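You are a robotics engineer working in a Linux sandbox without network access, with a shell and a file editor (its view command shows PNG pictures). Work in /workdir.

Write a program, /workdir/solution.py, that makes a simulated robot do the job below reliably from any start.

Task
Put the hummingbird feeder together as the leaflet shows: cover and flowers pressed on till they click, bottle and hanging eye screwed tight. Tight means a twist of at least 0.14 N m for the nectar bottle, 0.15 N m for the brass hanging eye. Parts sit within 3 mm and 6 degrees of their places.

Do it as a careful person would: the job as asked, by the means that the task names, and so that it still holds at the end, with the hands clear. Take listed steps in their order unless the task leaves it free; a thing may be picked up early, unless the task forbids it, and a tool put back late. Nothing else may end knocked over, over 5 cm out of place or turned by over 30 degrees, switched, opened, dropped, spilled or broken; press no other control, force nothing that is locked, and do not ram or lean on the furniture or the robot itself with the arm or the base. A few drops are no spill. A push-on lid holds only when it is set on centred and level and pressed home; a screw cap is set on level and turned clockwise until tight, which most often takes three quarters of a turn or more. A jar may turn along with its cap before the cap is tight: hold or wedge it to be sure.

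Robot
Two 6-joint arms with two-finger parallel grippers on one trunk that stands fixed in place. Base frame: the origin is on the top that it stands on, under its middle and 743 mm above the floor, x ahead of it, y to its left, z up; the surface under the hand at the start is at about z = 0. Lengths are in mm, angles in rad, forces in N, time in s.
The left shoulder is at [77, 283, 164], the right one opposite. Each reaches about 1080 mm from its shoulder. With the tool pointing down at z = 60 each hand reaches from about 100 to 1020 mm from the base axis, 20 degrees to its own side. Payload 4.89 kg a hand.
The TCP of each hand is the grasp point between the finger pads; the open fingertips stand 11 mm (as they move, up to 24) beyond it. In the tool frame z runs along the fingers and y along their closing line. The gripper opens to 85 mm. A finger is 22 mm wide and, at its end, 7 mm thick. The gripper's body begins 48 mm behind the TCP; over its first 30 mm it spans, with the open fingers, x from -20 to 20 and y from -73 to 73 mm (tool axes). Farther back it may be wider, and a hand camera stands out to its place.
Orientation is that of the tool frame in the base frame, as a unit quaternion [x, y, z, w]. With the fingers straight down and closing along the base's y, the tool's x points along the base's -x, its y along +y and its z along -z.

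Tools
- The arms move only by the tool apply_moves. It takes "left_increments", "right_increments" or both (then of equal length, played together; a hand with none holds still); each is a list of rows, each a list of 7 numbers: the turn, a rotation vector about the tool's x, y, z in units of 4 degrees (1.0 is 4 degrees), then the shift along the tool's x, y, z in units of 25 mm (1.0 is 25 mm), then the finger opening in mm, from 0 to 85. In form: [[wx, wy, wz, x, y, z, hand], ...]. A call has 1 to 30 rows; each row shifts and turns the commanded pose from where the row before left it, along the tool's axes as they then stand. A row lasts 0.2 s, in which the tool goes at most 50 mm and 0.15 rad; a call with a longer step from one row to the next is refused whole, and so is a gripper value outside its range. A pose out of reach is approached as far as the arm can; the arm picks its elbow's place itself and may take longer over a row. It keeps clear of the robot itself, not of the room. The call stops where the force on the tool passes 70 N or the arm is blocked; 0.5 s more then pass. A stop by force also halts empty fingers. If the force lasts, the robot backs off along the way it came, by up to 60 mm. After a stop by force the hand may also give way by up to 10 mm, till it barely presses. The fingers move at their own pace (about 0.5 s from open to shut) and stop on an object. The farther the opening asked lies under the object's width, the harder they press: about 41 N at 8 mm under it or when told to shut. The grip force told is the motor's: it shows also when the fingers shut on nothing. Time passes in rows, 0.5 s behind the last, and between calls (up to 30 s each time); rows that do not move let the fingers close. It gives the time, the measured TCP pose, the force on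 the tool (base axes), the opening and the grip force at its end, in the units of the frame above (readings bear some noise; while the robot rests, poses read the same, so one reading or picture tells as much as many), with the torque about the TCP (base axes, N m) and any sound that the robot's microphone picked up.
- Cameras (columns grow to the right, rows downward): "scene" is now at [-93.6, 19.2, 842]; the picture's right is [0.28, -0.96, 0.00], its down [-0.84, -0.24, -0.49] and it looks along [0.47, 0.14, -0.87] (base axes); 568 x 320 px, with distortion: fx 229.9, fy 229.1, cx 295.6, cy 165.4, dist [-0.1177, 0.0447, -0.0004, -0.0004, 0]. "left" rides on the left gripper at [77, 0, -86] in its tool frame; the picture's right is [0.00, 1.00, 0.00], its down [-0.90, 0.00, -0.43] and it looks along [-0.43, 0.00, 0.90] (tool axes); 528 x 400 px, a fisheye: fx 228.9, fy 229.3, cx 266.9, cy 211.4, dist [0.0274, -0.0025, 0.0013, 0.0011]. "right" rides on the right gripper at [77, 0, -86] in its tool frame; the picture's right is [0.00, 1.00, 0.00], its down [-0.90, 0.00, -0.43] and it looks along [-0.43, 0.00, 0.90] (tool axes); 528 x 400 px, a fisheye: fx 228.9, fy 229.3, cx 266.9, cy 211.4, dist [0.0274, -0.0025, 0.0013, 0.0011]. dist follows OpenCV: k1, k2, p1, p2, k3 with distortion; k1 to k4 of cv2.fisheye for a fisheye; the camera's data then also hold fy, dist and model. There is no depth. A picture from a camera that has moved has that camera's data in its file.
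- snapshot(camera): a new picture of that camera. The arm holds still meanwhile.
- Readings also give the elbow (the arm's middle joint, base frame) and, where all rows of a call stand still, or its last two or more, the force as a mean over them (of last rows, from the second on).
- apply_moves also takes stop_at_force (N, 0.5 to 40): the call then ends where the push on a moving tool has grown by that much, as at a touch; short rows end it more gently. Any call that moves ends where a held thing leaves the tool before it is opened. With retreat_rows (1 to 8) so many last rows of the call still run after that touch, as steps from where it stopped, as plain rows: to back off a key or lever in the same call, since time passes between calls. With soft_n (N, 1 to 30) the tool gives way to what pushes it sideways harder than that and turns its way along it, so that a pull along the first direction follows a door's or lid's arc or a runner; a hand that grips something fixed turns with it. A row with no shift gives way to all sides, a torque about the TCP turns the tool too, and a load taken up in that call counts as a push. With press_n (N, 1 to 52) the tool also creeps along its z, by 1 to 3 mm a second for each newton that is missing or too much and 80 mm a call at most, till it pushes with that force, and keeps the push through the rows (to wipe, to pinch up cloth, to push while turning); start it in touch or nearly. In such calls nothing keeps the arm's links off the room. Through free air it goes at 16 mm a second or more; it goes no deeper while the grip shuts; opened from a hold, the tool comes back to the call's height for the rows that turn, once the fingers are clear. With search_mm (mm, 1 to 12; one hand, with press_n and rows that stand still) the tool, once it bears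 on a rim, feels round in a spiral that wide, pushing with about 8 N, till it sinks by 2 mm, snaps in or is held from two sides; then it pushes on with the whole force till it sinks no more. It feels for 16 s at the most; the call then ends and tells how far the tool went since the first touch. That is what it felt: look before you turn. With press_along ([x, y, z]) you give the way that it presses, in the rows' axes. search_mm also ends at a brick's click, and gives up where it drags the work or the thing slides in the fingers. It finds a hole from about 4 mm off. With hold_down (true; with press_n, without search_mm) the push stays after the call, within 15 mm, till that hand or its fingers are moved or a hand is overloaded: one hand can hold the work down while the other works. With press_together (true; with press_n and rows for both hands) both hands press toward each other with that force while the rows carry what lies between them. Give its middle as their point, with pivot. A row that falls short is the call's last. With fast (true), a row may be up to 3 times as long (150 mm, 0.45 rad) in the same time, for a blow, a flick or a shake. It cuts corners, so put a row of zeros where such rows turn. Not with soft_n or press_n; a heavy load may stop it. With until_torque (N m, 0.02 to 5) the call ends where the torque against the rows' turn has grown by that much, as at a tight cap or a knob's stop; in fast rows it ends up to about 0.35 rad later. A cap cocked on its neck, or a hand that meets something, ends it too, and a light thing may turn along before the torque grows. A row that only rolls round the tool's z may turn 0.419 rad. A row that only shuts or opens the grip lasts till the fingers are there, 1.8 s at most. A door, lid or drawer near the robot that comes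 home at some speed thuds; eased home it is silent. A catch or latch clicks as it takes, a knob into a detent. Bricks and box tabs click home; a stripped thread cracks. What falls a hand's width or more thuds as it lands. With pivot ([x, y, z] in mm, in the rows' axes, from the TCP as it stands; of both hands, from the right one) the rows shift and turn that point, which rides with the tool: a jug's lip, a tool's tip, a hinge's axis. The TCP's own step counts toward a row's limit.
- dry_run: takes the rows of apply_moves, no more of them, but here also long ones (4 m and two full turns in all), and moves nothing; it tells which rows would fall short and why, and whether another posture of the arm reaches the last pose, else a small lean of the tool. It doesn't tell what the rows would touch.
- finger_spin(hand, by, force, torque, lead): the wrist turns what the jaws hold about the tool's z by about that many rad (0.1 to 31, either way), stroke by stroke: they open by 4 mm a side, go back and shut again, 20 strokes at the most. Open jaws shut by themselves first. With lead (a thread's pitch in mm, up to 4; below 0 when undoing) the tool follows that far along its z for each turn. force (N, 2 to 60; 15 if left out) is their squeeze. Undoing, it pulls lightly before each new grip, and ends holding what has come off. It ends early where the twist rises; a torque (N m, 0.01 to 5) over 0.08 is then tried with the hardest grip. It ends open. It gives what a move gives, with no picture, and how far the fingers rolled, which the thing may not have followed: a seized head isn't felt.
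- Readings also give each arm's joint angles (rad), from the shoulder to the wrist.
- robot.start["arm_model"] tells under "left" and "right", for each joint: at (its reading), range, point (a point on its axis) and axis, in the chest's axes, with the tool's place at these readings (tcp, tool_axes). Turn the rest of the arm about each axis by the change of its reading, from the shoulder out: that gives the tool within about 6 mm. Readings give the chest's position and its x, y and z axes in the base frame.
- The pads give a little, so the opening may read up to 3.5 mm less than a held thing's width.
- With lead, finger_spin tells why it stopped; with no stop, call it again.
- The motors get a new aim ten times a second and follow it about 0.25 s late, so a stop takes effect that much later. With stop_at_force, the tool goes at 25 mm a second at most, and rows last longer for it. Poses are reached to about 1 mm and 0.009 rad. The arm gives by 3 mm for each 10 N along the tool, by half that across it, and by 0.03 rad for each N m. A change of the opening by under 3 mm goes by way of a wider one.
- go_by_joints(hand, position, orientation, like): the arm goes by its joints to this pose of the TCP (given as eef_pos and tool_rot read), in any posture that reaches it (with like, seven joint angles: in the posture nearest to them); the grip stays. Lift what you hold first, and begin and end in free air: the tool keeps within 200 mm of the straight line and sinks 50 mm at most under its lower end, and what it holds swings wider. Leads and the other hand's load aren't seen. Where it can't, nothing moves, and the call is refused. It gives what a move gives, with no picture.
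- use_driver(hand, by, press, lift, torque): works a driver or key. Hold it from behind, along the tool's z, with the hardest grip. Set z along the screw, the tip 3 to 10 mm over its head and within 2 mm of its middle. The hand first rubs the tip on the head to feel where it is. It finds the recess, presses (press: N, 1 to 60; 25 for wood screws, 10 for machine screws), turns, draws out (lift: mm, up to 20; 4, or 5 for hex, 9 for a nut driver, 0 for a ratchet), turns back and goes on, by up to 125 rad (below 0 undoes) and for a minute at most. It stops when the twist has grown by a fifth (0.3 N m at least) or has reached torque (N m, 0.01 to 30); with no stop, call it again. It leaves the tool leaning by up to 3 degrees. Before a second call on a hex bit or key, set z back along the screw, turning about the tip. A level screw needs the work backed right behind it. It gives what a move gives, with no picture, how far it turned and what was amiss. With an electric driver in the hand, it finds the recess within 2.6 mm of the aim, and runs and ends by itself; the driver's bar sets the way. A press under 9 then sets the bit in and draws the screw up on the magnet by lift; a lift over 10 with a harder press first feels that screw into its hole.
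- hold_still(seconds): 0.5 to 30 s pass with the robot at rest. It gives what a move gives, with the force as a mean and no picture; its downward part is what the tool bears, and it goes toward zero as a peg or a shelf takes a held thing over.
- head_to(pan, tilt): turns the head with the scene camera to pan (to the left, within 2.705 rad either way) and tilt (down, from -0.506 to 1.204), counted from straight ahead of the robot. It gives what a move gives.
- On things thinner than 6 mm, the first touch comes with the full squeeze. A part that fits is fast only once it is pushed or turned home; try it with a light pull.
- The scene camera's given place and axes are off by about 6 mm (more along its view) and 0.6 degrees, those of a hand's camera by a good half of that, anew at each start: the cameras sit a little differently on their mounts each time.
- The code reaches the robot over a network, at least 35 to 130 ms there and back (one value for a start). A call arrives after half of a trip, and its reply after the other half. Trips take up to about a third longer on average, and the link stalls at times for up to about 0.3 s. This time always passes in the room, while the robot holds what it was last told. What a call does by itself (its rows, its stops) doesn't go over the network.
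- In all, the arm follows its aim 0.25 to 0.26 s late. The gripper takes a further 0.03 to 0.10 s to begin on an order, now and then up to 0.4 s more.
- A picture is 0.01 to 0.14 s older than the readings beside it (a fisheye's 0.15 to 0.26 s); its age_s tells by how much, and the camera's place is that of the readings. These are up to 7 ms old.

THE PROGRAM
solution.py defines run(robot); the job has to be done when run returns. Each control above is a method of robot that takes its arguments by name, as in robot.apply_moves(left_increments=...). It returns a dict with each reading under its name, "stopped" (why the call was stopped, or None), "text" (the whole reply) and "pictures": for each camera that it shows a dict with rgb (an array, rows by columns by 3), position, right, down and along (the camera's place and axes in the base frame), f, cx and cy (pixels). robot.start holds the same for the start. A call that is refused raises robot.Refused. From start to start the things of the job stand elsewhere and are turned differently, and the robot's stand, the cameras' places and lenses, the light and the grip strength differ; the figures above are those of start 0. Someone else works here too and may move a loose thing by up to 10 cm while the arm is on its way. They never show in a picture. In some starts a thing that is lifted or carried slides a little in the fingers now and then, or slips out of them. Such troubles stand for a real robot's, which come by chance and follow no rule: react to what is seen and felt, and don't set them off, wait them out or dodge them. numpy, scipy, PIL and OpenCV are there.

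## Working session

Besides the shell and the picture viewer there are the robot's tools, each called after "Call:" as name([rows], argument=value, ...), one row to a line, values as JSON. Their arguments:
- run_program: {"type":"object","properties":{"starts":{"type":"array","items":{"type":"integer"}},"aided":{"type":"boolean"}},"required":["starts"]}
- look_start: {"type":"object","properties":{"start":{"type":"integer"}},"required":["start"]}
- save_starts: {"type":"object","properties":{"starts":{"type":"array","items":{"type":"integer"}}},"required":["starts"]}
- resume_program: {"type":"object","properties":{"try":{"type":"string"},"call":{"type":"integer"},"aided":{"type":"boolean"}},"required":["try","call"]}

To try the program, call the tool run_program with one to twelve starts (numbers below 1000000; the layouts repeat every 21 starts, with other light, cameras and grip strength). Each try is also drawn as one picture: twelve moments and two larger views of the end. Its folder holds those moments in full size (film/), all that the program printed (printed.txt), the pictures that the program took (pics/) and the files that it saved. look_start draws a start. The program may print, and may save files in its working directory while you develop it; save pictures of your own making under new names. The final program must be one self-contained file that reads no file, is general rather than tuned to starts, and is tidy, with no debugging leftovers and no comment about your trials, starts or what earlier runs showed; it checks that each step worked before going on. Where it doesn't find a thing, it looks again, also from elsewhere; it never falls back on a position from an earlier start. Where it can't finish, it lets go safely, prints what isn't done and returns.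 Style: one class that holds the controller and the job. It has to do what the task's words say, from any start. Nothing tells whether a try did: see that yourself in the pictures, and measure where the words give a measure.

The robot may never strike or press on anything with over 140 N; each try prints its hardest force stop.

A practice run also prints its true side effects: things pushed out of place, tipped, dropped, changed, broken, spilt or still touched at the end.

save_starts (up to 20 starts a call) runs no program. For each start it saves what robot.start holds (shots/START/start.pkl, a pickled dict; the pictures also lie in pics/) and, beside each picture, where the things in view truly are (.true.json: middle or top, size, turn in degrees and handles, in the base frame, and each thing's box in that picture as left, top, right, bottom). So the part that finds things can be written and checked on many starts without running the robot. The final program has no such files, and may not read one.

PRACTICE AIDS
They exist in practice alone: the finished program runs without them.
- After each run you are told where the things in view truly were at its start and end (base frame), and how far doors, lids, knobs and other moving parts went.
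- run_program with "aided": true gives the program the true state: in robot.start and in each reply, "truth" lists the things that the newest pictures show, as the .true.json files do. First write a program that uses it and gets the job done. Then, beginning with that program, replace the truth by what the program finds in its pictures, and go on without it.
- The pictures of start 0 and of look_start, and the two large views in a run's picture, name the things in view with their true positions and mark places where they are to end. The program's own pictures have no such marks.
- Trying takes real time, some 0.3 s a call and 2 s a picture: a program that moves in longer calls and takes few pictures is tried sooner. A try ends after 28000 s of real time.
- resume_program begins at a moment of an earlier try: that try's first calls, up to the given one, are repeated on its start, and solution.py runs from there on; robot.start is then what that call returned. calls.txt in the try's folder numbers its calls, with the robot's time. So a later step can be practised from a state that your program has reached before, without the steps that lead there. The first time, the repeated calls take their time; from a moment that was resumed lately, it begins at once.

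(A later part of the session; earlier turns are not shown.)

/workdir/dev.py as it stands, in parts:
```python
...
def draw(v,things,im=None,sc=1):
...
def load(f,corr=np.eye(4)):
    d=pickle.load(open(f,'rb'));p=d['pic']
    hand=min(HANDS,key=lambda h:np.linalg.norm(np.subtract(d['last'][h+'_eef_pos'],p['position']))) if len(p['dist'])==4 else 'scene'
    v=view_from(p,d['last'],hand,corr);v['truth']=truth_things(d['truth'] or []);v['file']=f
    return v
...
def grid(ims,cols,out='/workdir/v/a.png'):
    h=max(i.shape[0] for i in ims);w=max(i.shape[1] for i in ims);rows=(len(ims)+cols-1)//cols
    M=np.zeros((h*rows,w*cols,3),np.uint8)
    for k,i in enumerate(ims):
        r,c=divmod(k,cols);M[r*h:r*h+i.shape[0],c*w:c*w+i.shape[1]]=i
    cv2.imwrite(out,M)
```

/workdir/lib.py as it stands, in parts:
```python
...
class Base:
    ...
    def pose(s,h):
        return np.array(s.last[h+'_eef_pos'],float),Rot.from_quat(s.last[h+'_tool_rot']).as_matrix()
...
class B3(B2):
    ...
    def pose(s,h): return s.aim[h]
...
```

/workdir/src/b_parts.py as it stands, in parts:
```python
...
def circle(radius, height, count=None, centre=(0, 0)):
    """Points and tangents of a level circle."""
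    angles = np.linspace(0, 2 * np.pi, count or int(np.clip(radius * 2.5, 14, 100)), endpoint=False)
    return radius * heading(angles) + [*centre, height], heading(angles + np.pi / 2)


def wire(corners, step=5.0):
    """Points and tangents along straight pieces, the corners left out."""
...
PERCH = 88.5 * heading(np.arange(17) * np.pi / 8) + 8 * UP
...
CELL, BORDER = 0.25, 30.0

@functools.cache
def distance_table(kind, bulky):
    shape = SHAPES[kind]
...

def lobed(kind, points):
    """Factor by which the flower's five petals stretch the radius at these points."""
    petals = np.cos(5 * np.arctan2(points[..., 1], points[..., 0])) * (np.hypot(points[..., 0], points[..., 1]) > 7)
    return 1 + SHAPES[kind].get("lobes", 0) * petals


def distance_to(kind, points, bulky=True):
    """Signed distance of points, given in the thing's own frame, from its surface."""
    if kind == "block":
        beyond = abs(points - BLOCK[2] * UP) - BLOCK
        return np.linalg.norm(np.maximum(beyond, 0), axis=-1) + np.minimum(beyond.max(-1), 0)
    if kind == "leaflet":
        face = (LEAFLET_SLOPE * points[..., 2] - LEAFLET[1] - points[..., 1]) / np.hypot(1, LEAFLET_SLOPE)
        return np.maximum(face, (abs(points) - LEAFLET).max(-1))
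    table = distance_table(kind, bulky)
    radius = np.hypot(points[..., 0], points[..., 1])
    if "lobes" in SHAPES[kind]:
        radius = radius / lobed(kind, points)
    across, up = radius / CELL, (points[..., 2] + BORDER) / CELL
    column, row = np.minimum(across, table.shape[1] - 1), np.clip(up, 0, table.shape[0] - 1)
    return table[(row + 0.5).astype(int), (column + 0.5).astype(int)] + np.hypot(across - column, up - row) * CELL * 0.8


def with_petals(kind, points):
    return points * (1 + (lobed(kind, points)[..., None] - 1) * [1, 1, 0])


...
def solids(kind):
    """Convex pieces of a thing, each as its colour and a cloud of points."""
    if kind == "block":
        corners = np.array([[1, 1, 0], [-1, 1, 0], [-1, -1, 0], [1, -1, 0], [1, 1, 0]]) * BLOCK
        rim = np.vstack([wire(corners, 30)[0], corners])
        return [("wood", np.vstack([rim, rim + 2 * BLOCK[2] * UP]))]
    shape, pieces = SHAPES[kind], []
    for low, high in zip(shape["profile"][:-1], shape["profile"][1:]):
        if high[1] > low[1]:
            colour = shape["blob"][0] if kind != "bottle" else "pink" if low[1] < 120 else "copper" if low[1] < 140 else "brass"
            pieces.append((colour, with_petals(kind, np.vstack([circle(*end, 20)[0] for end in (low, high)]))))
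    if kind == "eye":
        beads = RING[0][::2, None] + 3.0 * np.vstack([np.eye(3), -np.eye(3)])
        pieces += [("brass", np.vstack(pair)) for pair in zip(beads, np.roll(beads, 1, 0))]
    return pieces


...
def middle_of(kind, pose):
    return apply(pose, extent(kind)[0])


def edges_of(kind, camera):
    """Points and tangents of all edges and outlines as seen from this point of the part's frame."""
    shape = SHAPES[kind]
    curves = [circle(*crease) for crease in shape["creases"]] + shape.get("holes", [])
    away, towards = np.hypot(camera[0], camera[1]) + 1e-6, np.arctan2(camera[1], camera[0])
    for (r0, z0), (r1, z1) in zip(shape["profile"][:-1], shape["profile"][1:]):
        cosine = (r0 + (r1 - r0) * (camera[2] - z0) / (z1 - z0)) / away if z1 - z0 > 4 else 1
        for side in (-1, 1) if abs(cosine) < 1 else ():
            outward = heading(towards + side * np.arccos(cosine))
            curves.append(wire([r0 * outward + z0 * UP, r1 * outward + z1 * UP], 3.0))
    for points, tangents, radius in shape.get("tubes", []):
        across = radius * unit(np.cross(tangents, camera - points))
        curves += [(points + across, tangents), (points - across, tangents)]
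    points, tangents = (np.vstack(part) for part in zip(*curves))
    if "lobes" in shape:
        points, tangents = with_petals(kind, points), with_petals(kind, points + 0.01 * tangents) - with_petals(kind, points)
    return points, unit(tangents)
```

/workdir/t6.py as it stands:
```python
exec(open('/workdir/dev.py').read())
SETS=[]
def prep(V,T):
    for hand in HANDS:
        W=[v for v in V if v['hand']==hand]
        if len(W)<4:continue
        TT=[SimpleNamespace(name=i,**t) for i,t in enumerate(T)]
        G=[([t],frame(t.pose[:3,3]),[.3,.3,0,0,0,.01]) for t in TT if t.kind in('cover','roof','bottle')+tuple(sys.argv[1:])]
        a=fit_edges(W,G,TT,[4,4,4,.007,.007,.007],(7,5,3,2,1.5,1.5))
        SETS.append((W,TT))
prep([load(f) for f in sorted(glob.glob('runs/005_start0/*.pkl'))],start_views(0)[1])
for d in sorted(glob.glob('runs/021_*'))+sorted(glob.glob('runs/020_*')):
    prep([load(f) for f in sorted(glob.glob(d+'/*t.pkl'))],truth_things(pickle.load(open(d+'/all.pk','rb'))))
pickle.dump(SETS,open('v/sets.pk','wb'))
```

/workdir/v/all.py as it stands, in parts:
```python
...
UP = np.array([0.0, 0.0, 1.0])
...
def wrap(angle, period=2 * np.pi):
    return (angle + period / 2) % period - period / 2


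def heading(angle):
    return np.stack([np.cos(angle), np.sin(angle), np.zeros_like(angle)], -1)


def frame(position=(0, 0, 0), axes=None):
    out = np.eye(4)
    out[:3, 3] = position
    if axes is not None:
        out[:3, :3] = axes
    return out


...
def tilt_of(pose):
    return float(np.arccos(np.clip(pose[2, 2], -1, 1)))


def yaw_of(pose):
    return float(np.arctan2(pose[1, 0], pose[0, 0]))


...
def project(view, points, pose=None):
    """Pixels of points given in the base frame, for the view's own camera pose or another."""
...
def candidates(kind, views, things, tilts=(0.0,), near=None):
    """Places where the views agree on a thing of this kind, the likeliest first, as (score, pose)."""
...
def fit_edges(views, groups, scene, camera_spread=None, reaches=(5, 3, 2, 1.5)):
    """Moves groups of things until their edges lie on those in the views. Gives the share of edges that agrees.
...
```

View /workdir/v/a.png

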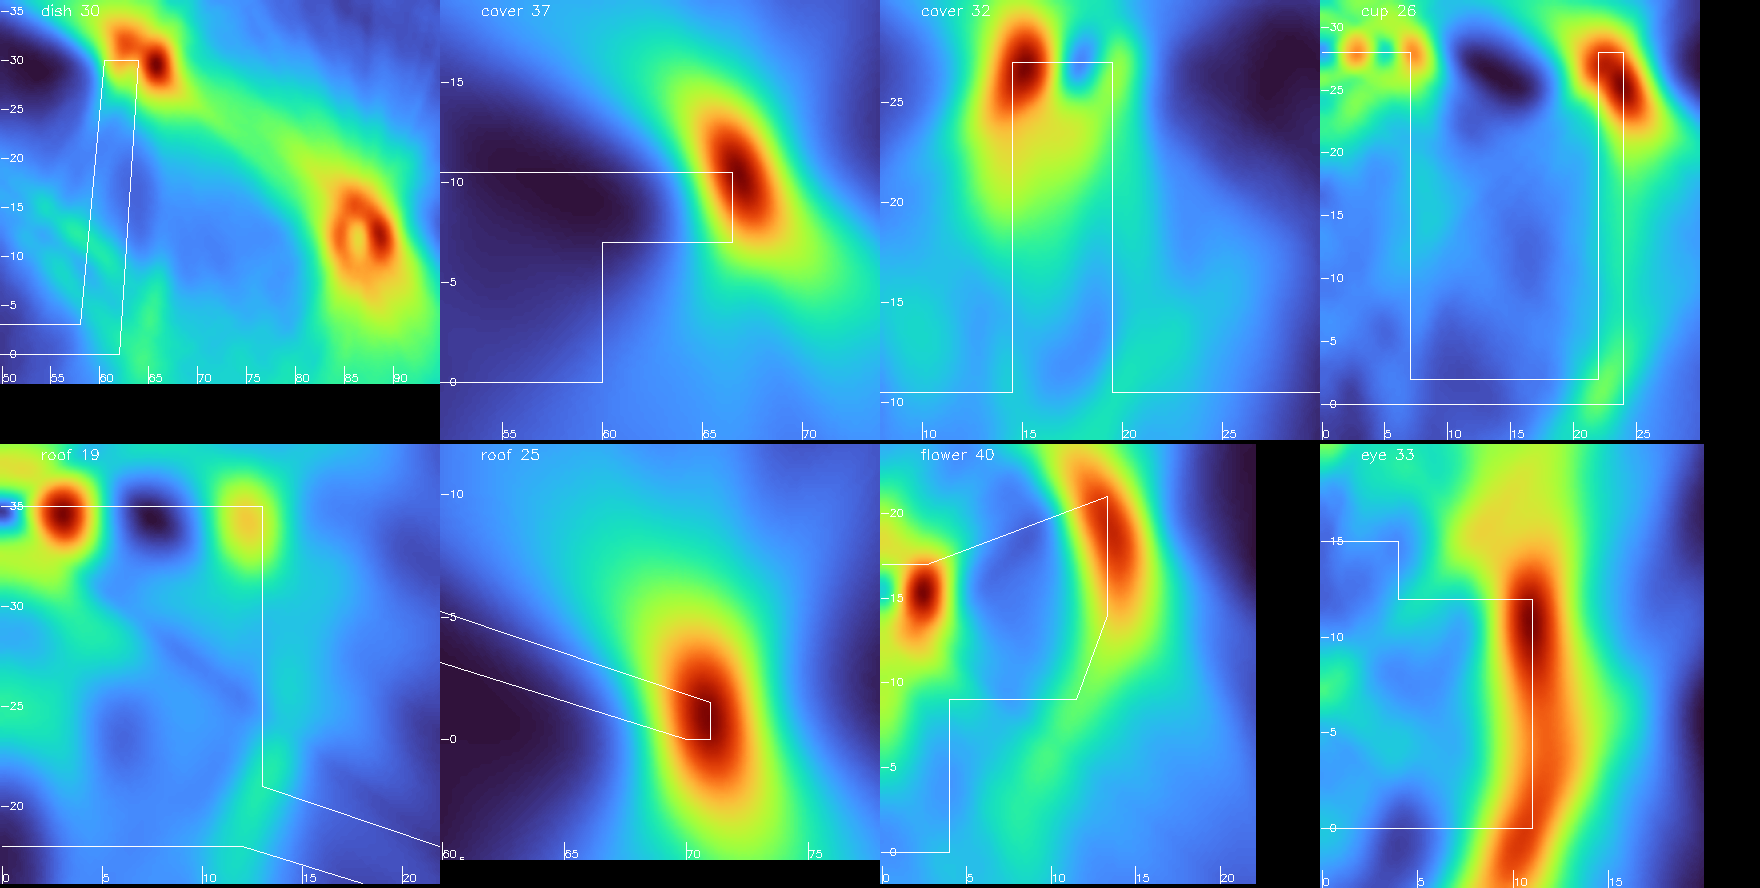

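```bash
cd /workdir; python3 - <<'E'
p='/workdir/src/b_parts.py';s=open(p).read()
a=s.index("PERCH =");b=s.index("BLOCK =")
s=s[:a]+'''PERCH = 87.8 * heading(np.arange(17) * np.pi / 8) + 12 * UP
SPOKES = [np.outer([68, 84], heading(np.pi / 4 + k * np.pi / 2)) + 12 * UP for k in range(4)]
HOLES = 46.0 * heading(np.arange(4) * np.pi / 2) + 10.5 * UP
RING = tuple(a[:, [0, 2, 1]] + [0, 0, z] for a, z in zip(circle(12.5, 0, 28), (29.5, 0)))

# Each part is a profile (radius, height) turned about its z axis, with its foot at z = 0.
# blob: colour, height and radius of the patch it is found by; creases: circles that show as edges;
# tubes: (points, tangents, radius); bulk: the profile to keep clear of; tipped: tilts at which it can also rest.
SHAPES = {
    "dish": dict(blob=("green", 18, 55), profile=[(0, 0), (64, 0), (65.5, 30), (62.5, 30), (60, 3), (0, 3)],
                 creases=[(65.5, 30), (62.5, 30)], bulk=[(0, 0), (91, 0), (91, 15), (66, 15), (66, 30), (0, 30)],
                 tubes=[(*wire(PERCH, 8), 2.0)] + [(*wire(spoke, 3), 2.0) for spoke in SPOKES]),
    "cover": dict(blob=("red", 10, 55), creases=[(66.7, 10.5), (19.5, 26.8), (15, 26.8)],
                  profile=[(0, 0), (60, 0), (60, 7), (66.7, 7), (66.7, 10.5), (19.5, 10.5), (19.5, 26.8), (15, 26.8),
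                           (15, 10.5), (0, 10.5)], holes=[circle(4.8, h[2], 16, h[:2]) for h in HOLES]),
    "flower": dict(blob=("yellow", 14, 12), creases=[(4, 0), (13.3, 20.5)], holes=[circle(2.4, 15.5, 30)],
                   profile=[(0, 0), (4, 0), (4, 9), (11.3, 9), (13, 13), (13.3, 20.5), (2.4, 15.5), (0, 15.5)],
                   tipped=(0.89, 1.52, np.pi)),
    "bottle": dict(blob=("copper", 128, 22), creases=[(27.5, 120), (27.5, 130), (12, 140), (3, 192)],
                   profile=[(0, 0), (13, 0), (13, 16), (26.5, 40), (26.5, 120), (27.5, 120), (27.5, 130), (12, 130),
                            (12, 140), (3, 140), (3, 192), (0, 192)], tipped=(np.pi / 2,)),
    "roof": dict(blob=("copper", 10, 55), creases=[(71, 1), (12.5, 34.7), (3.2, 34.7)],
                 profile=[(0, 18), (12, 18), (70, 0), (71, 0), (71, 1.5), (12.7, 21), (12.7, 34.7), (0, 34.7)]),
    "cup": dict(blob=("red", 18, 22), creases=[(22, 0), (24, 27.5), (22, 27.5), (7.2, 28), (3.1, 28)],
                profile=[(0, 0), (22, 0), (24, 27.5), (22, 27.5), (20, 2), (7.2, 2), (7.2, 28), (0, 28)],
                bulk=[(0, 0), (24, 0), (24, 28), (0, 28)], tipped=(np.pi / 2, np.pi)),
    "eye": dict(blob=("brass", 10, 10), creases=[(10.8, 0), (11, 11.3)], tubes=[(*RING, 3.0)],
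                profile=[(0, 0), (11, 0), (11, 11.3), (4, 11.3), (4, 15), (0, 15)],
                bulk=[(0, 0), (11, 0), (15.5, 24), (15.5, 35), (7, 45), (0, 45)], tipped=(1.83,)),
    "block": dict(blob=("wood", 20, 55)),
}
'''+s[b:]
a=s.index("def lobed");b=s.index("def distance_to(")
s=s[:a]+s[b:]
a=s.index("def with_petals");b=s.index("@functools.cache\ndef solids")
s=s[:a]+s[b:]
s=s.replace('''    radius = np.hypot(points[..., 0], points[..., 1])
    if "lobes" in SHAPES[kind]:
        radius = radius / lobed(kind, points)
    across, up = radius / CELL,''','''    across, up = np.hypot(points[..., 0], points[..., 1]) / CELL,''')
s=s.replace("with_petals(kind, np.vstack([circle(*end, 20)[0] for end in (low, high)]))","np.vstack([circle(*end, 20)[0] for end in (low, high)])")
a=s.index("    points, tangents = (np.vstack(part) for part in zip(*curves))")
s=s[:a]+"    return tuple(np.vstack(part) for part in zip(*curves))\n"
open(p,'w').write(s)
E
python3 t6.py dish cup; cat > t8.py <<'E'
exec(open('/workdir/dev.py').read())
SETS=pickle.load(open('v/sets.pk','rb'));ims=[]
for W,T in SETS[2:]:
    for k in ['flower','eye','cup','bottle','roof','cover']:
        A=[v for v in W if '_'+k in v['file']]
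        for i in range(0,len(A)-1,2):
            V=A[i:i+2];t=min((t for t in T if t.kind==k),key=lambda t:np.linalg.norm(project(V[0],t.centre)-V[0]['centre']));t0=time.time()
            out=f"{V[0]['file'][5:17]} {k} tilt{t.tilt}"
            R=[]
            for tilt in (0.,)+SHAPES[k].get('tipped',()):
                C=[c for c in candidates(k,V,[o for o in T if o.kind in('leaflet',)],(tilt,),t.centre) if np.linalg.norm(middle_of(k,c[1])-t.centre)<20]
                if C:out+=f' {C[0][0]*100:.0f}';R.append(C[0])
                else:out+=' -'
            s,p=max(R,key=lambda c:c[0]);e0=middle_of(k,p)-t.centre
            th=SimpleNamespace(kind=k,pose=p)
            if k=='cover':th.pose=frame(p[:3,3],t.pose[:3,:3])
            a=fit_edges(V,[([th],frame(middle_of(k,p)),[2,2,0,0,0,.2])],[o for o in T if o is not t])
            print(out,f'-> {np.degrees(tilt_of(p)):.0f}',e0[:2].round(1),(middle_of(k,th.pose)-t.centre).round(1),f'agree {a:.2f} dyaw {np.degrees(wrap(yaw_of(th.pose)-yaw_of(t.pose),np.pi))*(k in("eye","cover")):.0f} {time.time()-t0:.1f}s')
            if t.tilt:
                for v in V:
                    c=(project(v,t.centre)*4).astype(int);ims.append(draw(v,[(k,th.pose)],sc=4)[c[1]-110:c[1]+110,c[0]-110:c[0]+110])
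grid(ims,8)
E
python3 t8.py
```

```text
021_start22/ eye tilt0 62 37 -> 0 [1.2 0. ] [ 1.2 -0.3 -0.7] agree 0.69 dyaw -5 1.5s
021_start22/ roof tilt0 89 -> 0 [ 0.5 -0.2] [ 1.2 -0.5 -0.7] agree 0.95 dyaw 0 0.2s
021_start22/ flower tilt86 69 71 65 49 -> 51 [5.9 1.1] [ 6.3  1.8 -2.4] agree 0.22 dyaw 0 1.0s
021_start24/ roof tilt0 85 -> 0 [-0.5  2.4] [-0.3  0.6 -0.6] agree 0.97 dyaw -0 0.2s
021_start24/ flower tilt0 78 75 67 48 -> 0 [-0.  0.] [-0.1  0.3  0.3] agree 0.61 dyaw -0 2.1s
021_start24/ eye tilt0 72 30 -> 0 [ 0.7 -0.3] [ 0.5  0.6 -0.7] agree 0.56 dyaw 1 2.0s
021_start25/ flower tilt180 39 56 54 75 -> 180 [0.2 1.2] [0.4 0.8 0.2] agree 0.50 dyaw 0 2.5s
021_start25/ eye tilt0 76 50 -> 0 [-0.2  1. ] [-0.2  0.6 -0.7] agree 0.61 dyaw 0 1.1s
021_start25/ roof tilt0 90 -> 0 [-0.9  1.3] [-0.1  0.9 -0.6] agree 0.97 dyaw -0 0.1s
021_start26/ cover tilt0 94 -> 0 [ 0.6 -0.7] [ 0.2 -0.4 -0.6] agree 0.86 dyaw -0 0.2s
021_start26/ flower tilt0 86 81 74 55 -> 0 [-0.5 -0.2] [-0.3 -0.1  0.3] agree 0.68 dyaw 0 2.0s
021_start28/ eye tilt0 73 51 -> 0 [ 0.3 -0.7] [ 0.  -0.5 -0.7] agree 0.55 dyaw 4 0.5s
021_start28/ roof tilt0 91 -> 0 [1.2 0.7] [ 1.  -0.1 -0.6] agree 0.87 dyaw 0 0.1s
021_start28/ flower tilt86 67 71 61 54 -> 51 [ 5.8 -1.1] [ 6.2  0.2 -2.4] agree 0.27 dyaw 0 2.0s
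021_start30/ flower tilt51 70 72 68 58 -> 51 [7.9 0.1] [ 8.6 -0.   0.6] agree 0.41 dyaw -0 1.3s
021_start30/ eye tilt0 67 39 -> 0 [ 0.1 -0.1] [-0.1 -0.1 -0.7] agree 0.57 dyaw 3 1.9s
021_start30/ cup tilt0 87 72 84 -> 0 [-0.5 -0. ] [-0.4 -0.7 -0. ] agree 0.60 dyaw -0 0.2s
021_start32/ flower tilt0 77 75 71 52 -> 0 [-0.7  0.3] [-0.2  0.5  0.2] agree 0.69 dyaw 0 1.7s
021_start32/ eye tilt0 68 47 -> 0 [-0.4  0.6] [-0.1  0.6 -0.7] agree 0.60 dyaw -3 0.9s
021_start32/ bottle tilt0 58 - -> 0 [3.2 1.7] [ 1.  1. -0.] agree 0.40 dyaw -0 0.9s
021_start36/ flower tilt0 83 79 71 52 -> 0 [0.6 0.1] [0.3 0.1 0.3] agree 0.64 dyaw 0 1.2s
021_start36/ eye tilt0 73 47 -> 0 [-0.1  0.3] [ 0.5  0.2 -0.7] agree 0.67 dyaw -3 0.7s
021_start36/ bottle tilt0 63 - -> 0 [2.8 4.7] [ 1.2  1.5 -0. ] agree 0.47 dyaw 0 0.5s
021_start37/ cover tilt0 93 -> 0 [0.5 0.7] [-0.1 -0.1 -0.6] agree 0.80 dyaw -0 0.1s
021_start37/ flower tilt86 64 69 79 56 -> 87 [ 0.4 -0.3] [-0.4 -0.5  0.8] agree 0.54 dyaw 0 0.7s
021_start37/ eye tilt0 72 42 -> 0 [ 0.1 -0.5] [-0.2  0.1 -0.7] agree 0.58 dyaw 3 1.3s
021_start41/ eye tilt0 68 41 -> 0 [-0.6  0.5] [-1.2  0.8 -0.7] agree 0.46 dyaw -0 1.7s
021_start41/ flower tilt0 83 81 77 64 -> 0 [-0.3  0.1] [-0.4  0.2  0.3] agree 0.67 dyaw -0 1.4s
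020_start15/ flower tilt0 83 76 68 54 -> 0 [ 0.6 -0.7] [ 0.4 -0.5  0.2] agree 0.61 dyaw 0 1.4s
020_start15/ flower tilt0 82 78 70 52 -> 0 [ 1.  -0.6] [ 0.7 -0.4  0.3] agree 0.66 dyaw -0 2.2s
020_start15/ eye tilt0 70 47 -> 0 [ 1.4 -1.1] [ 1.  -0.6 -0.7] agree 0.71 dyaw -4 0.6s
020_start15/ bottle tilt0 62 - -> 0 [2.7 4.1] [ 1.3  1.2 -0. ] agree 0.55 dyaw 0 0.6s
020_start4/0 flower tilt180 40 57 56 75 -> 180 [1.  0.6] [0.4 0.6 0.2] agree 0.48 dyaw 0 2.4s
020_start4/0 flower tilt0 85 82 78 66 -> 0 [0.2 0.2] [ 0.5 -0.2  0.2] agree 0.75 dyaw 0 2.4s
020_start4/1 eye tilt0 71 - -> 0 [-0.1  1.1] [ 0.4  0.6 -0.7] agree 0.54 dyaw -1 1.0s
020_start4/1 roof tilt0 90 -> 0 [-0.4  1.4] [ 0.1  0.6 -0.6] agree 0.96 dyaw -0 0.1s
020_start7/1 eye tilt0 72 49 -> 0 [-0.8 -0.6] [-0.8 -0.3 -0.7] agree 0.58 dyaw 3 1.1s
020_start7/1 roof tilt0 92 -> 0 [-1.8  1. ] [-0.7  0.4 -0.6] agree 0.92 dyaw 0 0.2s
020_start7/0 flower tilt86 66 70 58 54 -> 51 [ 5.3 -0.1] [ 5.5  0.4 -2.4] agree 0.27 dyaw 0 1.7s
020_start7/0 flower tilt51 65 82 67 68 -> 51 [-0.9 -1.2] [-0.1 -0.7  0.6] agree 0.70 dyaw 0 1.3s
```

View /workdir/v/a.png

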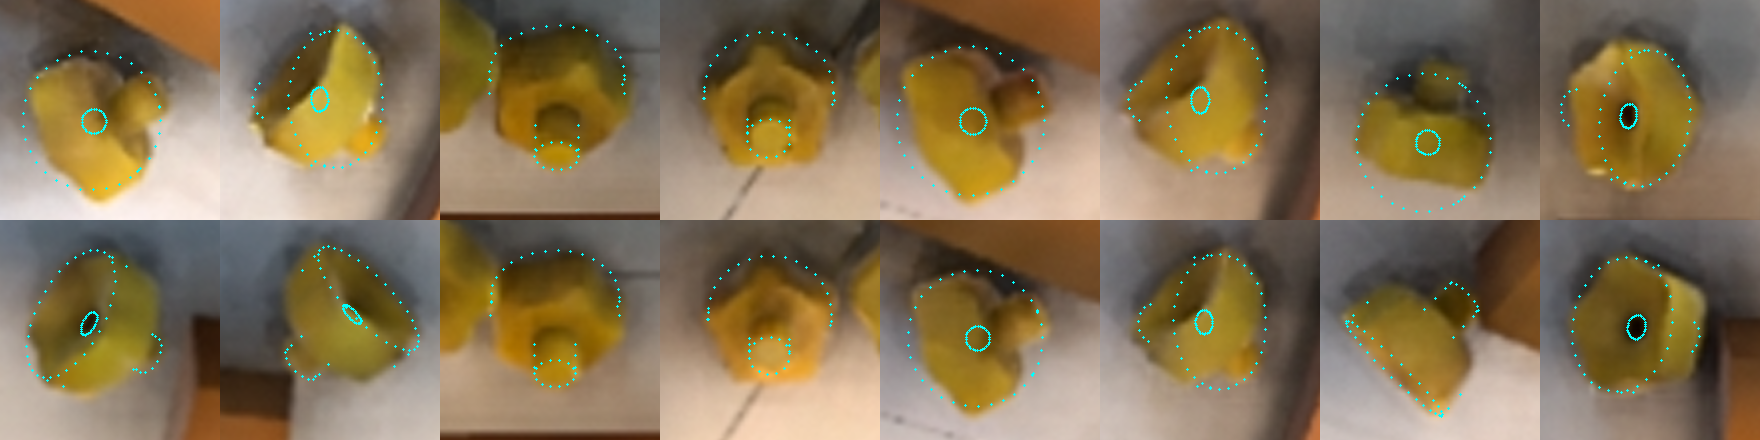

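```bash
cd /workdir; ls; wc -l src/*; cat src/a_head.py src/b_parts.py src/c_camera.py
```

```text
build.sh
col.py
dev.py
drytest.py
e1.py
e10.py
e11.py
e12.py
e13.py
e14.py
e15.py
e2.py
e3.py
e4.py
e5.py
e6.py
e7.py
e8.py
e9.py
lib.py
meas.py
mont.py
pics
pr.sh
rect.py
runs
shots
show.py
solution.py
src
start0
t1.py
t2.py
t3.py
t4.py
t5.py
t6.py
t7.py
t8.py
tab.py
v
x1.py
   78 src/a_head.py
  126 src/b_parts.py
   82 src/c_camera.py
  145 src/d_arm.py
  187 src/e_vision.py
   62 src/f_edges.py
  160 src/g1_motion.py
   27 src/g2_seeing.py
  867 total
"""Puts the hummingbird feeder together: cover, four flowers, bottle, roof, ant moat, hanging eye.

Parts are found by colour in the scene and hand pictures and then measured by fitting their
outlines. Lengths are in mm, angles in rad, forces in N, torques in N m. A frame is a 4 x 4 matrix.
"""
import functools
import itertools
import re
from types import SimpleNamespace

import cv2
import numpy as np
from scipy.spatial.transform import Rotation

UP = np.array([0.0, 0.0, 1.0])
HANDS = ("left", "right")


# ---------------------------------------------------------------- frames

def unit(v):
    v = np.asarray(v, float)
    return v / (np.linalg.norm(v, axis=-1, keepdims=True) + 1e-12)


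def turn(vector):
    return Rotation.from_rotvec(vector).as_matrix()


def turn_vector(matrix):
    return Rotation.from_matrix(matrix).as_rotvec()


def wrap(angle, period=2 * np.pi):
    return (angle + period / 2) % period - period / 2


def heading(angle):
    return np.stack([np.cos(angle), np.sin(angle), np.zeros_like(angle)], -1)


def frame(position=(0, 0, 0), axes=None):
    out = np.eye(4)
    out[:3, 3] = position
    if axes is not None:
        out[:3, :3] = axes
    return out


def inverse(pose):
    return frame(-pose[:3, :3].T @ pose[:3, 3], pose[:3, :3].T)


def apply(pose, points):
    return np.asarray(points, float) @ pose[:3, :3].T + pose[:3, 3]


def shifted(pose, by):
    return frame(pose[:3, 3] + by, pose[:3, :3])


def tilt_of(pose):
    return float(np.arccos(np.clip(pose[2, 2], -1, 1)))


def yaw_of(pose):
    return float(np.arctan2(pose[1, 0], pose[0, 0]))


def gap(a, b):
    """Distance on the table between two frames."""
    return float(np.linalg.norm(a[:2, 3] - b[:2, 3]))


def fingers_down(yaw, lean=0.0):
    """Tool axes: the camera looks towards yaw and the fingers lean that way from straight down."""
    return turn(UP * yaw) @ turn([0, -lean, 0]) @ np.diag([-1.0, 1.0, -1.0])



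# ---------------------------------------------------------------- shapes

def circle(radius, height, count=None, centre=(0, 0)):
    """Points and tangents of a level circle."""
    angles = np.linspace(0, 2 * np.pi, count or int(np.clip(radius * 2.5, 14, 100)), endpoint=False)
    return radius * heading(angles) + [*centre, height], heading(angles + np.pi / 2)


def wire(corners, step=5.0):
    """Points and tangents along straight pieces, the corners left out."""
    points, tangents = [], []
    for a, b in zip(corners[:-1], corners[1:]):
        count = max(1, int(np.linalg.norm(b - a) / step))
        points.append(a + (np.arange(count)[:, None] + 0.5) / count * (b - a))
        tangents.append(np.tile(unit(b - a), (count, 1)))
    return np.vstack(points), np.vstack(tangents)


PERCH = 87.8 * heading(np.arange(17) * np.pi / 8) + 12 * UP
SPOKES = [np.outer([68, 84], heading(np.pi / 4 + k * np.pi / 2)) + 12 * UP for k in range(4)]
HOLES = 46.0 * heading(np.arange(4) * np.pi / 2) + 10.5 * UP
RING = tuple(a[:, [0, 2, 1]] + [0, 0, z] for a, z in zip(circle(12.5, 0, 28), (29.5, 0)))

# Each part is a profile (radius, height) turned about its z axis, with its foot at z = 0.
# blob: colour, height and radius of the patch it is found by; creases: circles that show as edges;
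# tubes: (points, tangents, radius); bulk: the profile to keep clear of; tipped: tilts at which it can also rest.
SHAPES = {
    "dish": dict(blob=("green", 18, 55), profile=[(0, 0), (64, 0), (65.5, 30), (62.5, 30), (60, 3), (0, 3)],
                 creases=[(65.5, 30), (62.5, 30)], bulk=[(0, 0), (91, 0), (91, 15), (66, 15), (66, 30), (0, 30)],
                 tubes=[(*wire(PERCH, 8), 2.0)] + [(*wire(spoke, 3), 2.0) for spoke in SPOKES]),
    "cover": dict(blob=("red", 10, 55), creases=[(66.7, 10.5), (19.5, 26.8), (15, 26.8)],
                  profile=[(0, 0), (60, 0), (60, 7), (66.7, 7), (66.7, 10.5), (19.5, 10.5), (19.5, 26.8), (15, 26.8),
                           (15, 10.5), (0, 10.5)], holes=[circle(4.8, h[2], 16, h[:2]) for h in HOLES]),
    "flower": dict(blob=("yellow", 14, 12), creases=[(4, 0), (13.3, 20.5)], holes=[circle(2.4, 15.5, 30)],
                   profile=[(0, 0), (4, 0), (4, 9), (11.3, 9), (13, 13), (13.3, 20.5), (2.4, 15.5), (0, 15.5)],
                   tipped=(0.89, 1.52, np.pi)),
    "bottle": dict(blob=("copper", 128, 22), creases=[(27.5, 120), (27.5, 130), (12, 140), (3, 192)],
                   profile=[(0, 0), (13, 0), (13, 16), (26.5, 40), (26.5, 120), (27.5, 120), (27.5, 130), (12, 130),
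                            (12, 140), (3, 140), (3, 192), (0, 192)], tipped=(np.pi / 2,)),
    "roof": dict(blob=("copper", 10, 55), creases=[(71, 1), (12.5, 34.7), (3.2, 34.7)],
                 profile=[(0, 18), (12, 18), (70, 0), (71, 0), (71, 1.5), (12.7, 21), (12.7, 34.7), (0, 34.7)]),
    "cup": dict(blob=("red", 18, 22), creases=[(22, 0), (24, 27.5), (22, 27.5), (7.2, 28), (3.1, 28)],
                profile=[(0, 0), (22, 0), (24, 27.5), (22, 27.5), (20, 2), (7.2, 2), (7.2, 28), (0, 28)],
                bulk=[(0, 0), (24, 0), (24, 28), (0, 28)], tipped=(np.pi / 2, np.pi)),
    "eye": dict(blob=("brass", 10, 10), creases=[(10.8, 0), (11, 11.3)], tubes=[(*RING, 3.0)],
                profile=[(0, 0), (11, 0), (11, 11.3), (4, 11.3), (4, 15), (0, 15)],
                bulk=[(0, 0), (11, 0), (15.5, 24), (15.5, 35), (7, 45), (0, 45)], tipped=(1.83,)),
    "block": dict(blob=("wood", 20, 55)),
}
BLOCK = np.array([90.0, 60.0, 10.0])
LEAFLET, LEAFLET_SLOPE = np.array([210.0, 96.5, 265.0]), 0.53
SPIN_AT_REST = np.pi / 2
CELL, BORDER = 0.25, 30.0


@functools.cache
def distance_table(kind, bulky):
    shape = SHAPES[kind]
    profile = np.array(shape.get("bulk", shape["profile"]) if bulky else shape["profile"], float)
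    size = np.ceil((profile.max(0) + [BORDER, 2 * BORDER]) / CELL).astype(int)
    solid = np.zeros(size[::-1], np.uint8)
    cv2.fillPoly(solid, [np.round((profile + [0, BORDER]) / CELL).astype(np.int32)], 1)
    outside, inside = (cv2.distanceTransform(side, cv2.DIST_L2, cv2.DIST_MASK_PRECISE) for side in (1 - solid, solid))
    return (outside - np.maximum(inside - 1, 0)) * CELL


def distance_to(kind, points, bulky=True):
    """Signed distance of points, given in the thing's own frame, from its surface."""
    if kind == "block":
        beyond = abs(points - BLOCK[2] * UP) - BLOCK
        return np.linalg.norm(np.maximum(beyond, 0), axis=-1) + np.minimum(beyond.max(-1), 0)
    if kind == "leaflet":
        face = (LEAFLET_SLOPE * points[..., 2] - LEAFLET[1] - points[..., 1]) / np.hypot(1, LEAFLET_SLOPE)
        return np.maximum(face, (abs(points) - LEAFLET).max(-1))
    table = distance_table(kind, bulky)
    across, up = np.hypot(points[..., 0], points[..., 1]) / CELL, (points[..., 2] + BORDER) / CELL
    column, row = np.minimum(across, table.shape[1] - 1), np.clip(up, 0, table.shape[0] - 1)
    return table[(row + 0.5).astype(int), (column + 0.5).astype(int)] + np.hypot(across - column, up - row) * CELL * 0.8


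@functools.cache
def solids(kind):
    """Convex pieces of a thing, each as its colour and a cloud of points."""
    if kind == "block":
        corners = np.array([[1, 1, 0], [-1, 1, 0], [-1, -1, 0], [1, -1, 0], [1, 1, 0]]) * BLOCK
        rim = np.vstack([wire(corners, 30)[0], corners])
        return [("wood", np.vstack([rim, rim + 2 * BLOCK[2] * UP]))]
    shape, pieces = SHAPES[kind], []
    for low, high in zip(shape["profile"][:-1], shape["profile"][1:]):
        if high[1] > low[1]:
            colour = shape["blob"][0] if kind != "bottle" else "pink" if low[1] < 120 else "copper" if low[1] < 140 else "brass"
            pieces.append((colour, np.vstack([circle(*end, 20)[0] for end in (low, high)])))
    if kind == "eye":
        beads = RING[0][::2, None] + 3.0 * np.vstack([np.eye(3), -np.eye(3)])
        pieces += [("brass", np.vstack(pair)) for pair in zip(beads, np.roll(beads, 1, 0))]
    return pieces


@functools.cache
def extent(kind):
    """Middle of a thing in its own frame, and the radius of a ball round it."""
    points = np.vstack([cloud for _, cloud in solids(kind)])
    middle = UP * points[:, 2].max() / 2
    return middle, np.linalg.norm(points - middle, axis=1).max()


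def middle_of(kind, pose):
    return apply(pose, extent(kind)[0])


def edges_of(kind, camera):
    """Points and tangents of all edges and outlines as seen from this point of the part's frame."""
    shape = SHAPES[kind]
    curves = [circle(*crease) for crease in shape["creases"]] + shape.get("holes", [])
    away, towards = np.hypot(camera[0], camera[1]) + 1e-6, np.arctan2(camera[1], camera[0])
    for (r0, z0), (r1, z1) in zip(shape["profile"][:-1], shape["profile"][1:]):
        cosine = (r0 + (r1 - r0) * (camera[2] - z0) / (z1 - z0)) / away if z1 - z0 > 4 else 1
        for side in (-1, 1) if abs(cosine) < 1 else ():
            outward = heading(towards + side * np.arccos(cosine))
            curves.append(wire([r0 * outward + z0 * UP, r1 * outward + z1 * UP], 3.0))
    for points, tangents, radius in shape.get("tubes", []):
        across = radius * unit(np.cross(tangents, camera - points))
        curves += [(points + across, tangents), (points - across, tangents)]
    return tuple(np.vstack(part) for part in zip(*curves))


# ---------------------------------------------------------------- cameras

def nudge(step):
    """The frame of a small shift and turn."""
    return frame(step[:3], turn(step[3:]))


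def project(view, points, pose=None):
    """Pixels of points given in the base frame, for the view's own camera pose or another."""
    local = apply(inverse(view["pose"] if pose is None else pose), points)
    k, radius = view["dist"], np.hypot(local[..., 0], local[..., 1]) + 1e-9
    angle = np.arctan2(radius, local[..., 2])
    if view["hand"]:
        scaled = angle * (1 + k[0] * angle ** 2 + k[1] * angle ** 4 + k[2] * angle ** 6 + k[3] * angle ** 8)
    else:
        flat = np.tan(np.minimum(angle, 1.1))
        scaled = flat * (1 + k[0] * flat ** 2 + k[1] * flat ** 4)
    return local[..., :2] * (scaled / radius)[..., None] * view["focal"] + view["centre"]


def rays(view, pixels):
    """Directions in the base frame along which these pixels look."""
    offset = (np.asarray(pixels, float) - view["centre"]) / view["focal"]
    radius = np.linalg.norm(offset, axis=-1) + 1e-9
    angles = np.linspace(0, 1.7 if view["hand"] else 1.1, 400)
    fan = project(view, np.stack([np.sin(angles), 0 * angles, np.cos(angles)], -1), np.eye(4))
    angle = np.interp(radius, (fan[:, 0] - view["centre"][0]) / view["focal"][0], angles)
    return np.concatenate([offset * (np.sin(angle) / radius)[..., None], np.cos(angle)[..., None]], -1) @ view["pose"][:3, :3].T


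def at_height(view, pixels, height):
    direction = rays(view, pixels)
    return view["pose"][:3, 3] + direction * ((height - view["pose"][2, 3]) / np.minimum(direction[..., 2:], -1e-3))


def sample(image, pixels):
    grid = np.asarray(pixels, np.float32).reshape(-1, pixels.shape[-2], 2)
    return cv2.remap(image, grid, None, cv2.INTER_LINEAR).reshape(pixels.shape[:-1] + image.shape[2:])


def behind_fingers(view, points):
    """Which points the gripper hides from its own camera."""
    hidden = np.zeros(points.shape[:-1], bool)
    if not view["hand"]:
        return hidden
    half, tip = view["opening"] / 2, fingertip(view["opening"])
    boxes = [([-11.5, half + 0.5, tip - 40], [11.5, half + 9, tip + 1]), ([-14, half, tip - 62], [14, half + 14, tip - 33]),
             ([-20, half - 2, -75], [20, half + 28, tip - 55]), ([-20, 0, -110], [20, 60, -54])]
    start = apply(inverse(view["tool"]), view["pose"][:3, 3])
    span = apply(inverse(view["tool"]), points) - start + 1e-9
    for (low, high), side in itertools.product(boxes, ([1, 1, 1], [1, -1, 1])):
        a, b = (np.multiply(low, side) - start) / span, (np.multiply(high, side) - start) / span
        enter, leave = np.minimum(a, b).max(-1), np.maximum(a, b).min(-1)
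        hidden |= (enter < leave) & (enter < 1) & (leave > 0)
    return hidden


def make_view(picture, correction, robot, hand=None, tool=None, opening=None):
    """A picture with its camera, the pixels that the fingers leave free, and how far away the robot's balls cover them."""
    axes = Rotation.from_matrix(np.array([picture[key] for key in ("right", "down", "along")], float).T).as_matrix()
    view = dict(pose=frame(picture["position"], axes) @ correction, rgb=np.asarray(picture["rgb"], np.float32),
                focal=np.array([picture["f"], picture["fy"]]), centre=np.array([picture["cx"], picture["cy"]]),
                dist=picture["dist"], hand=hand, tool=tool, opening=opening)
    rows, columns = view["rgb"].shape[:2]
    camera = view["pose"][:3, 3]
    direction = rays(view, np.stack(np.meshgrid(np.arange(0, columns, 4), np.arange(0, rows, 4)), -1) + 1.5)
    free = ~behind_fingers(view, camera + 1000 * direction) & (direction @ axes[:, 2] > (0.42 if hand else 0.5))
    distance = np.linalg.norm(robot[:, :3] - camera, axis=1)
    covers = direction @ (robot[:, :3] - camera).T > np.sqrt(np.maximum(distance ** 2 - robot[:, 3] ** 2, 0))
    depth = np.where(covers, distance, 5000.0).min(-1)
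    ground = camera[:2] - direction[..., :2] * camera[2] / np.minimum(direction[..., 2:], -1e-3)
    view["table"] = free & (depth > 4000) & (abs(ground - [300, 120]) < [240, 400]).all(-1)
    for key, coarse in (("free", free), ("depth", depth)):
        view[key] = cv2.resize(coarse.astype(np.float32), (columns, rows), interpolation=cv2.INTER_NEAREST)
    return view


def uncovered(view, pixels, distance):
    """How free of the robot these pixels are, for things at this distance."""
    return sample(view["free"], pixels) * (sample(view["depth"], pixels) > distance)
```

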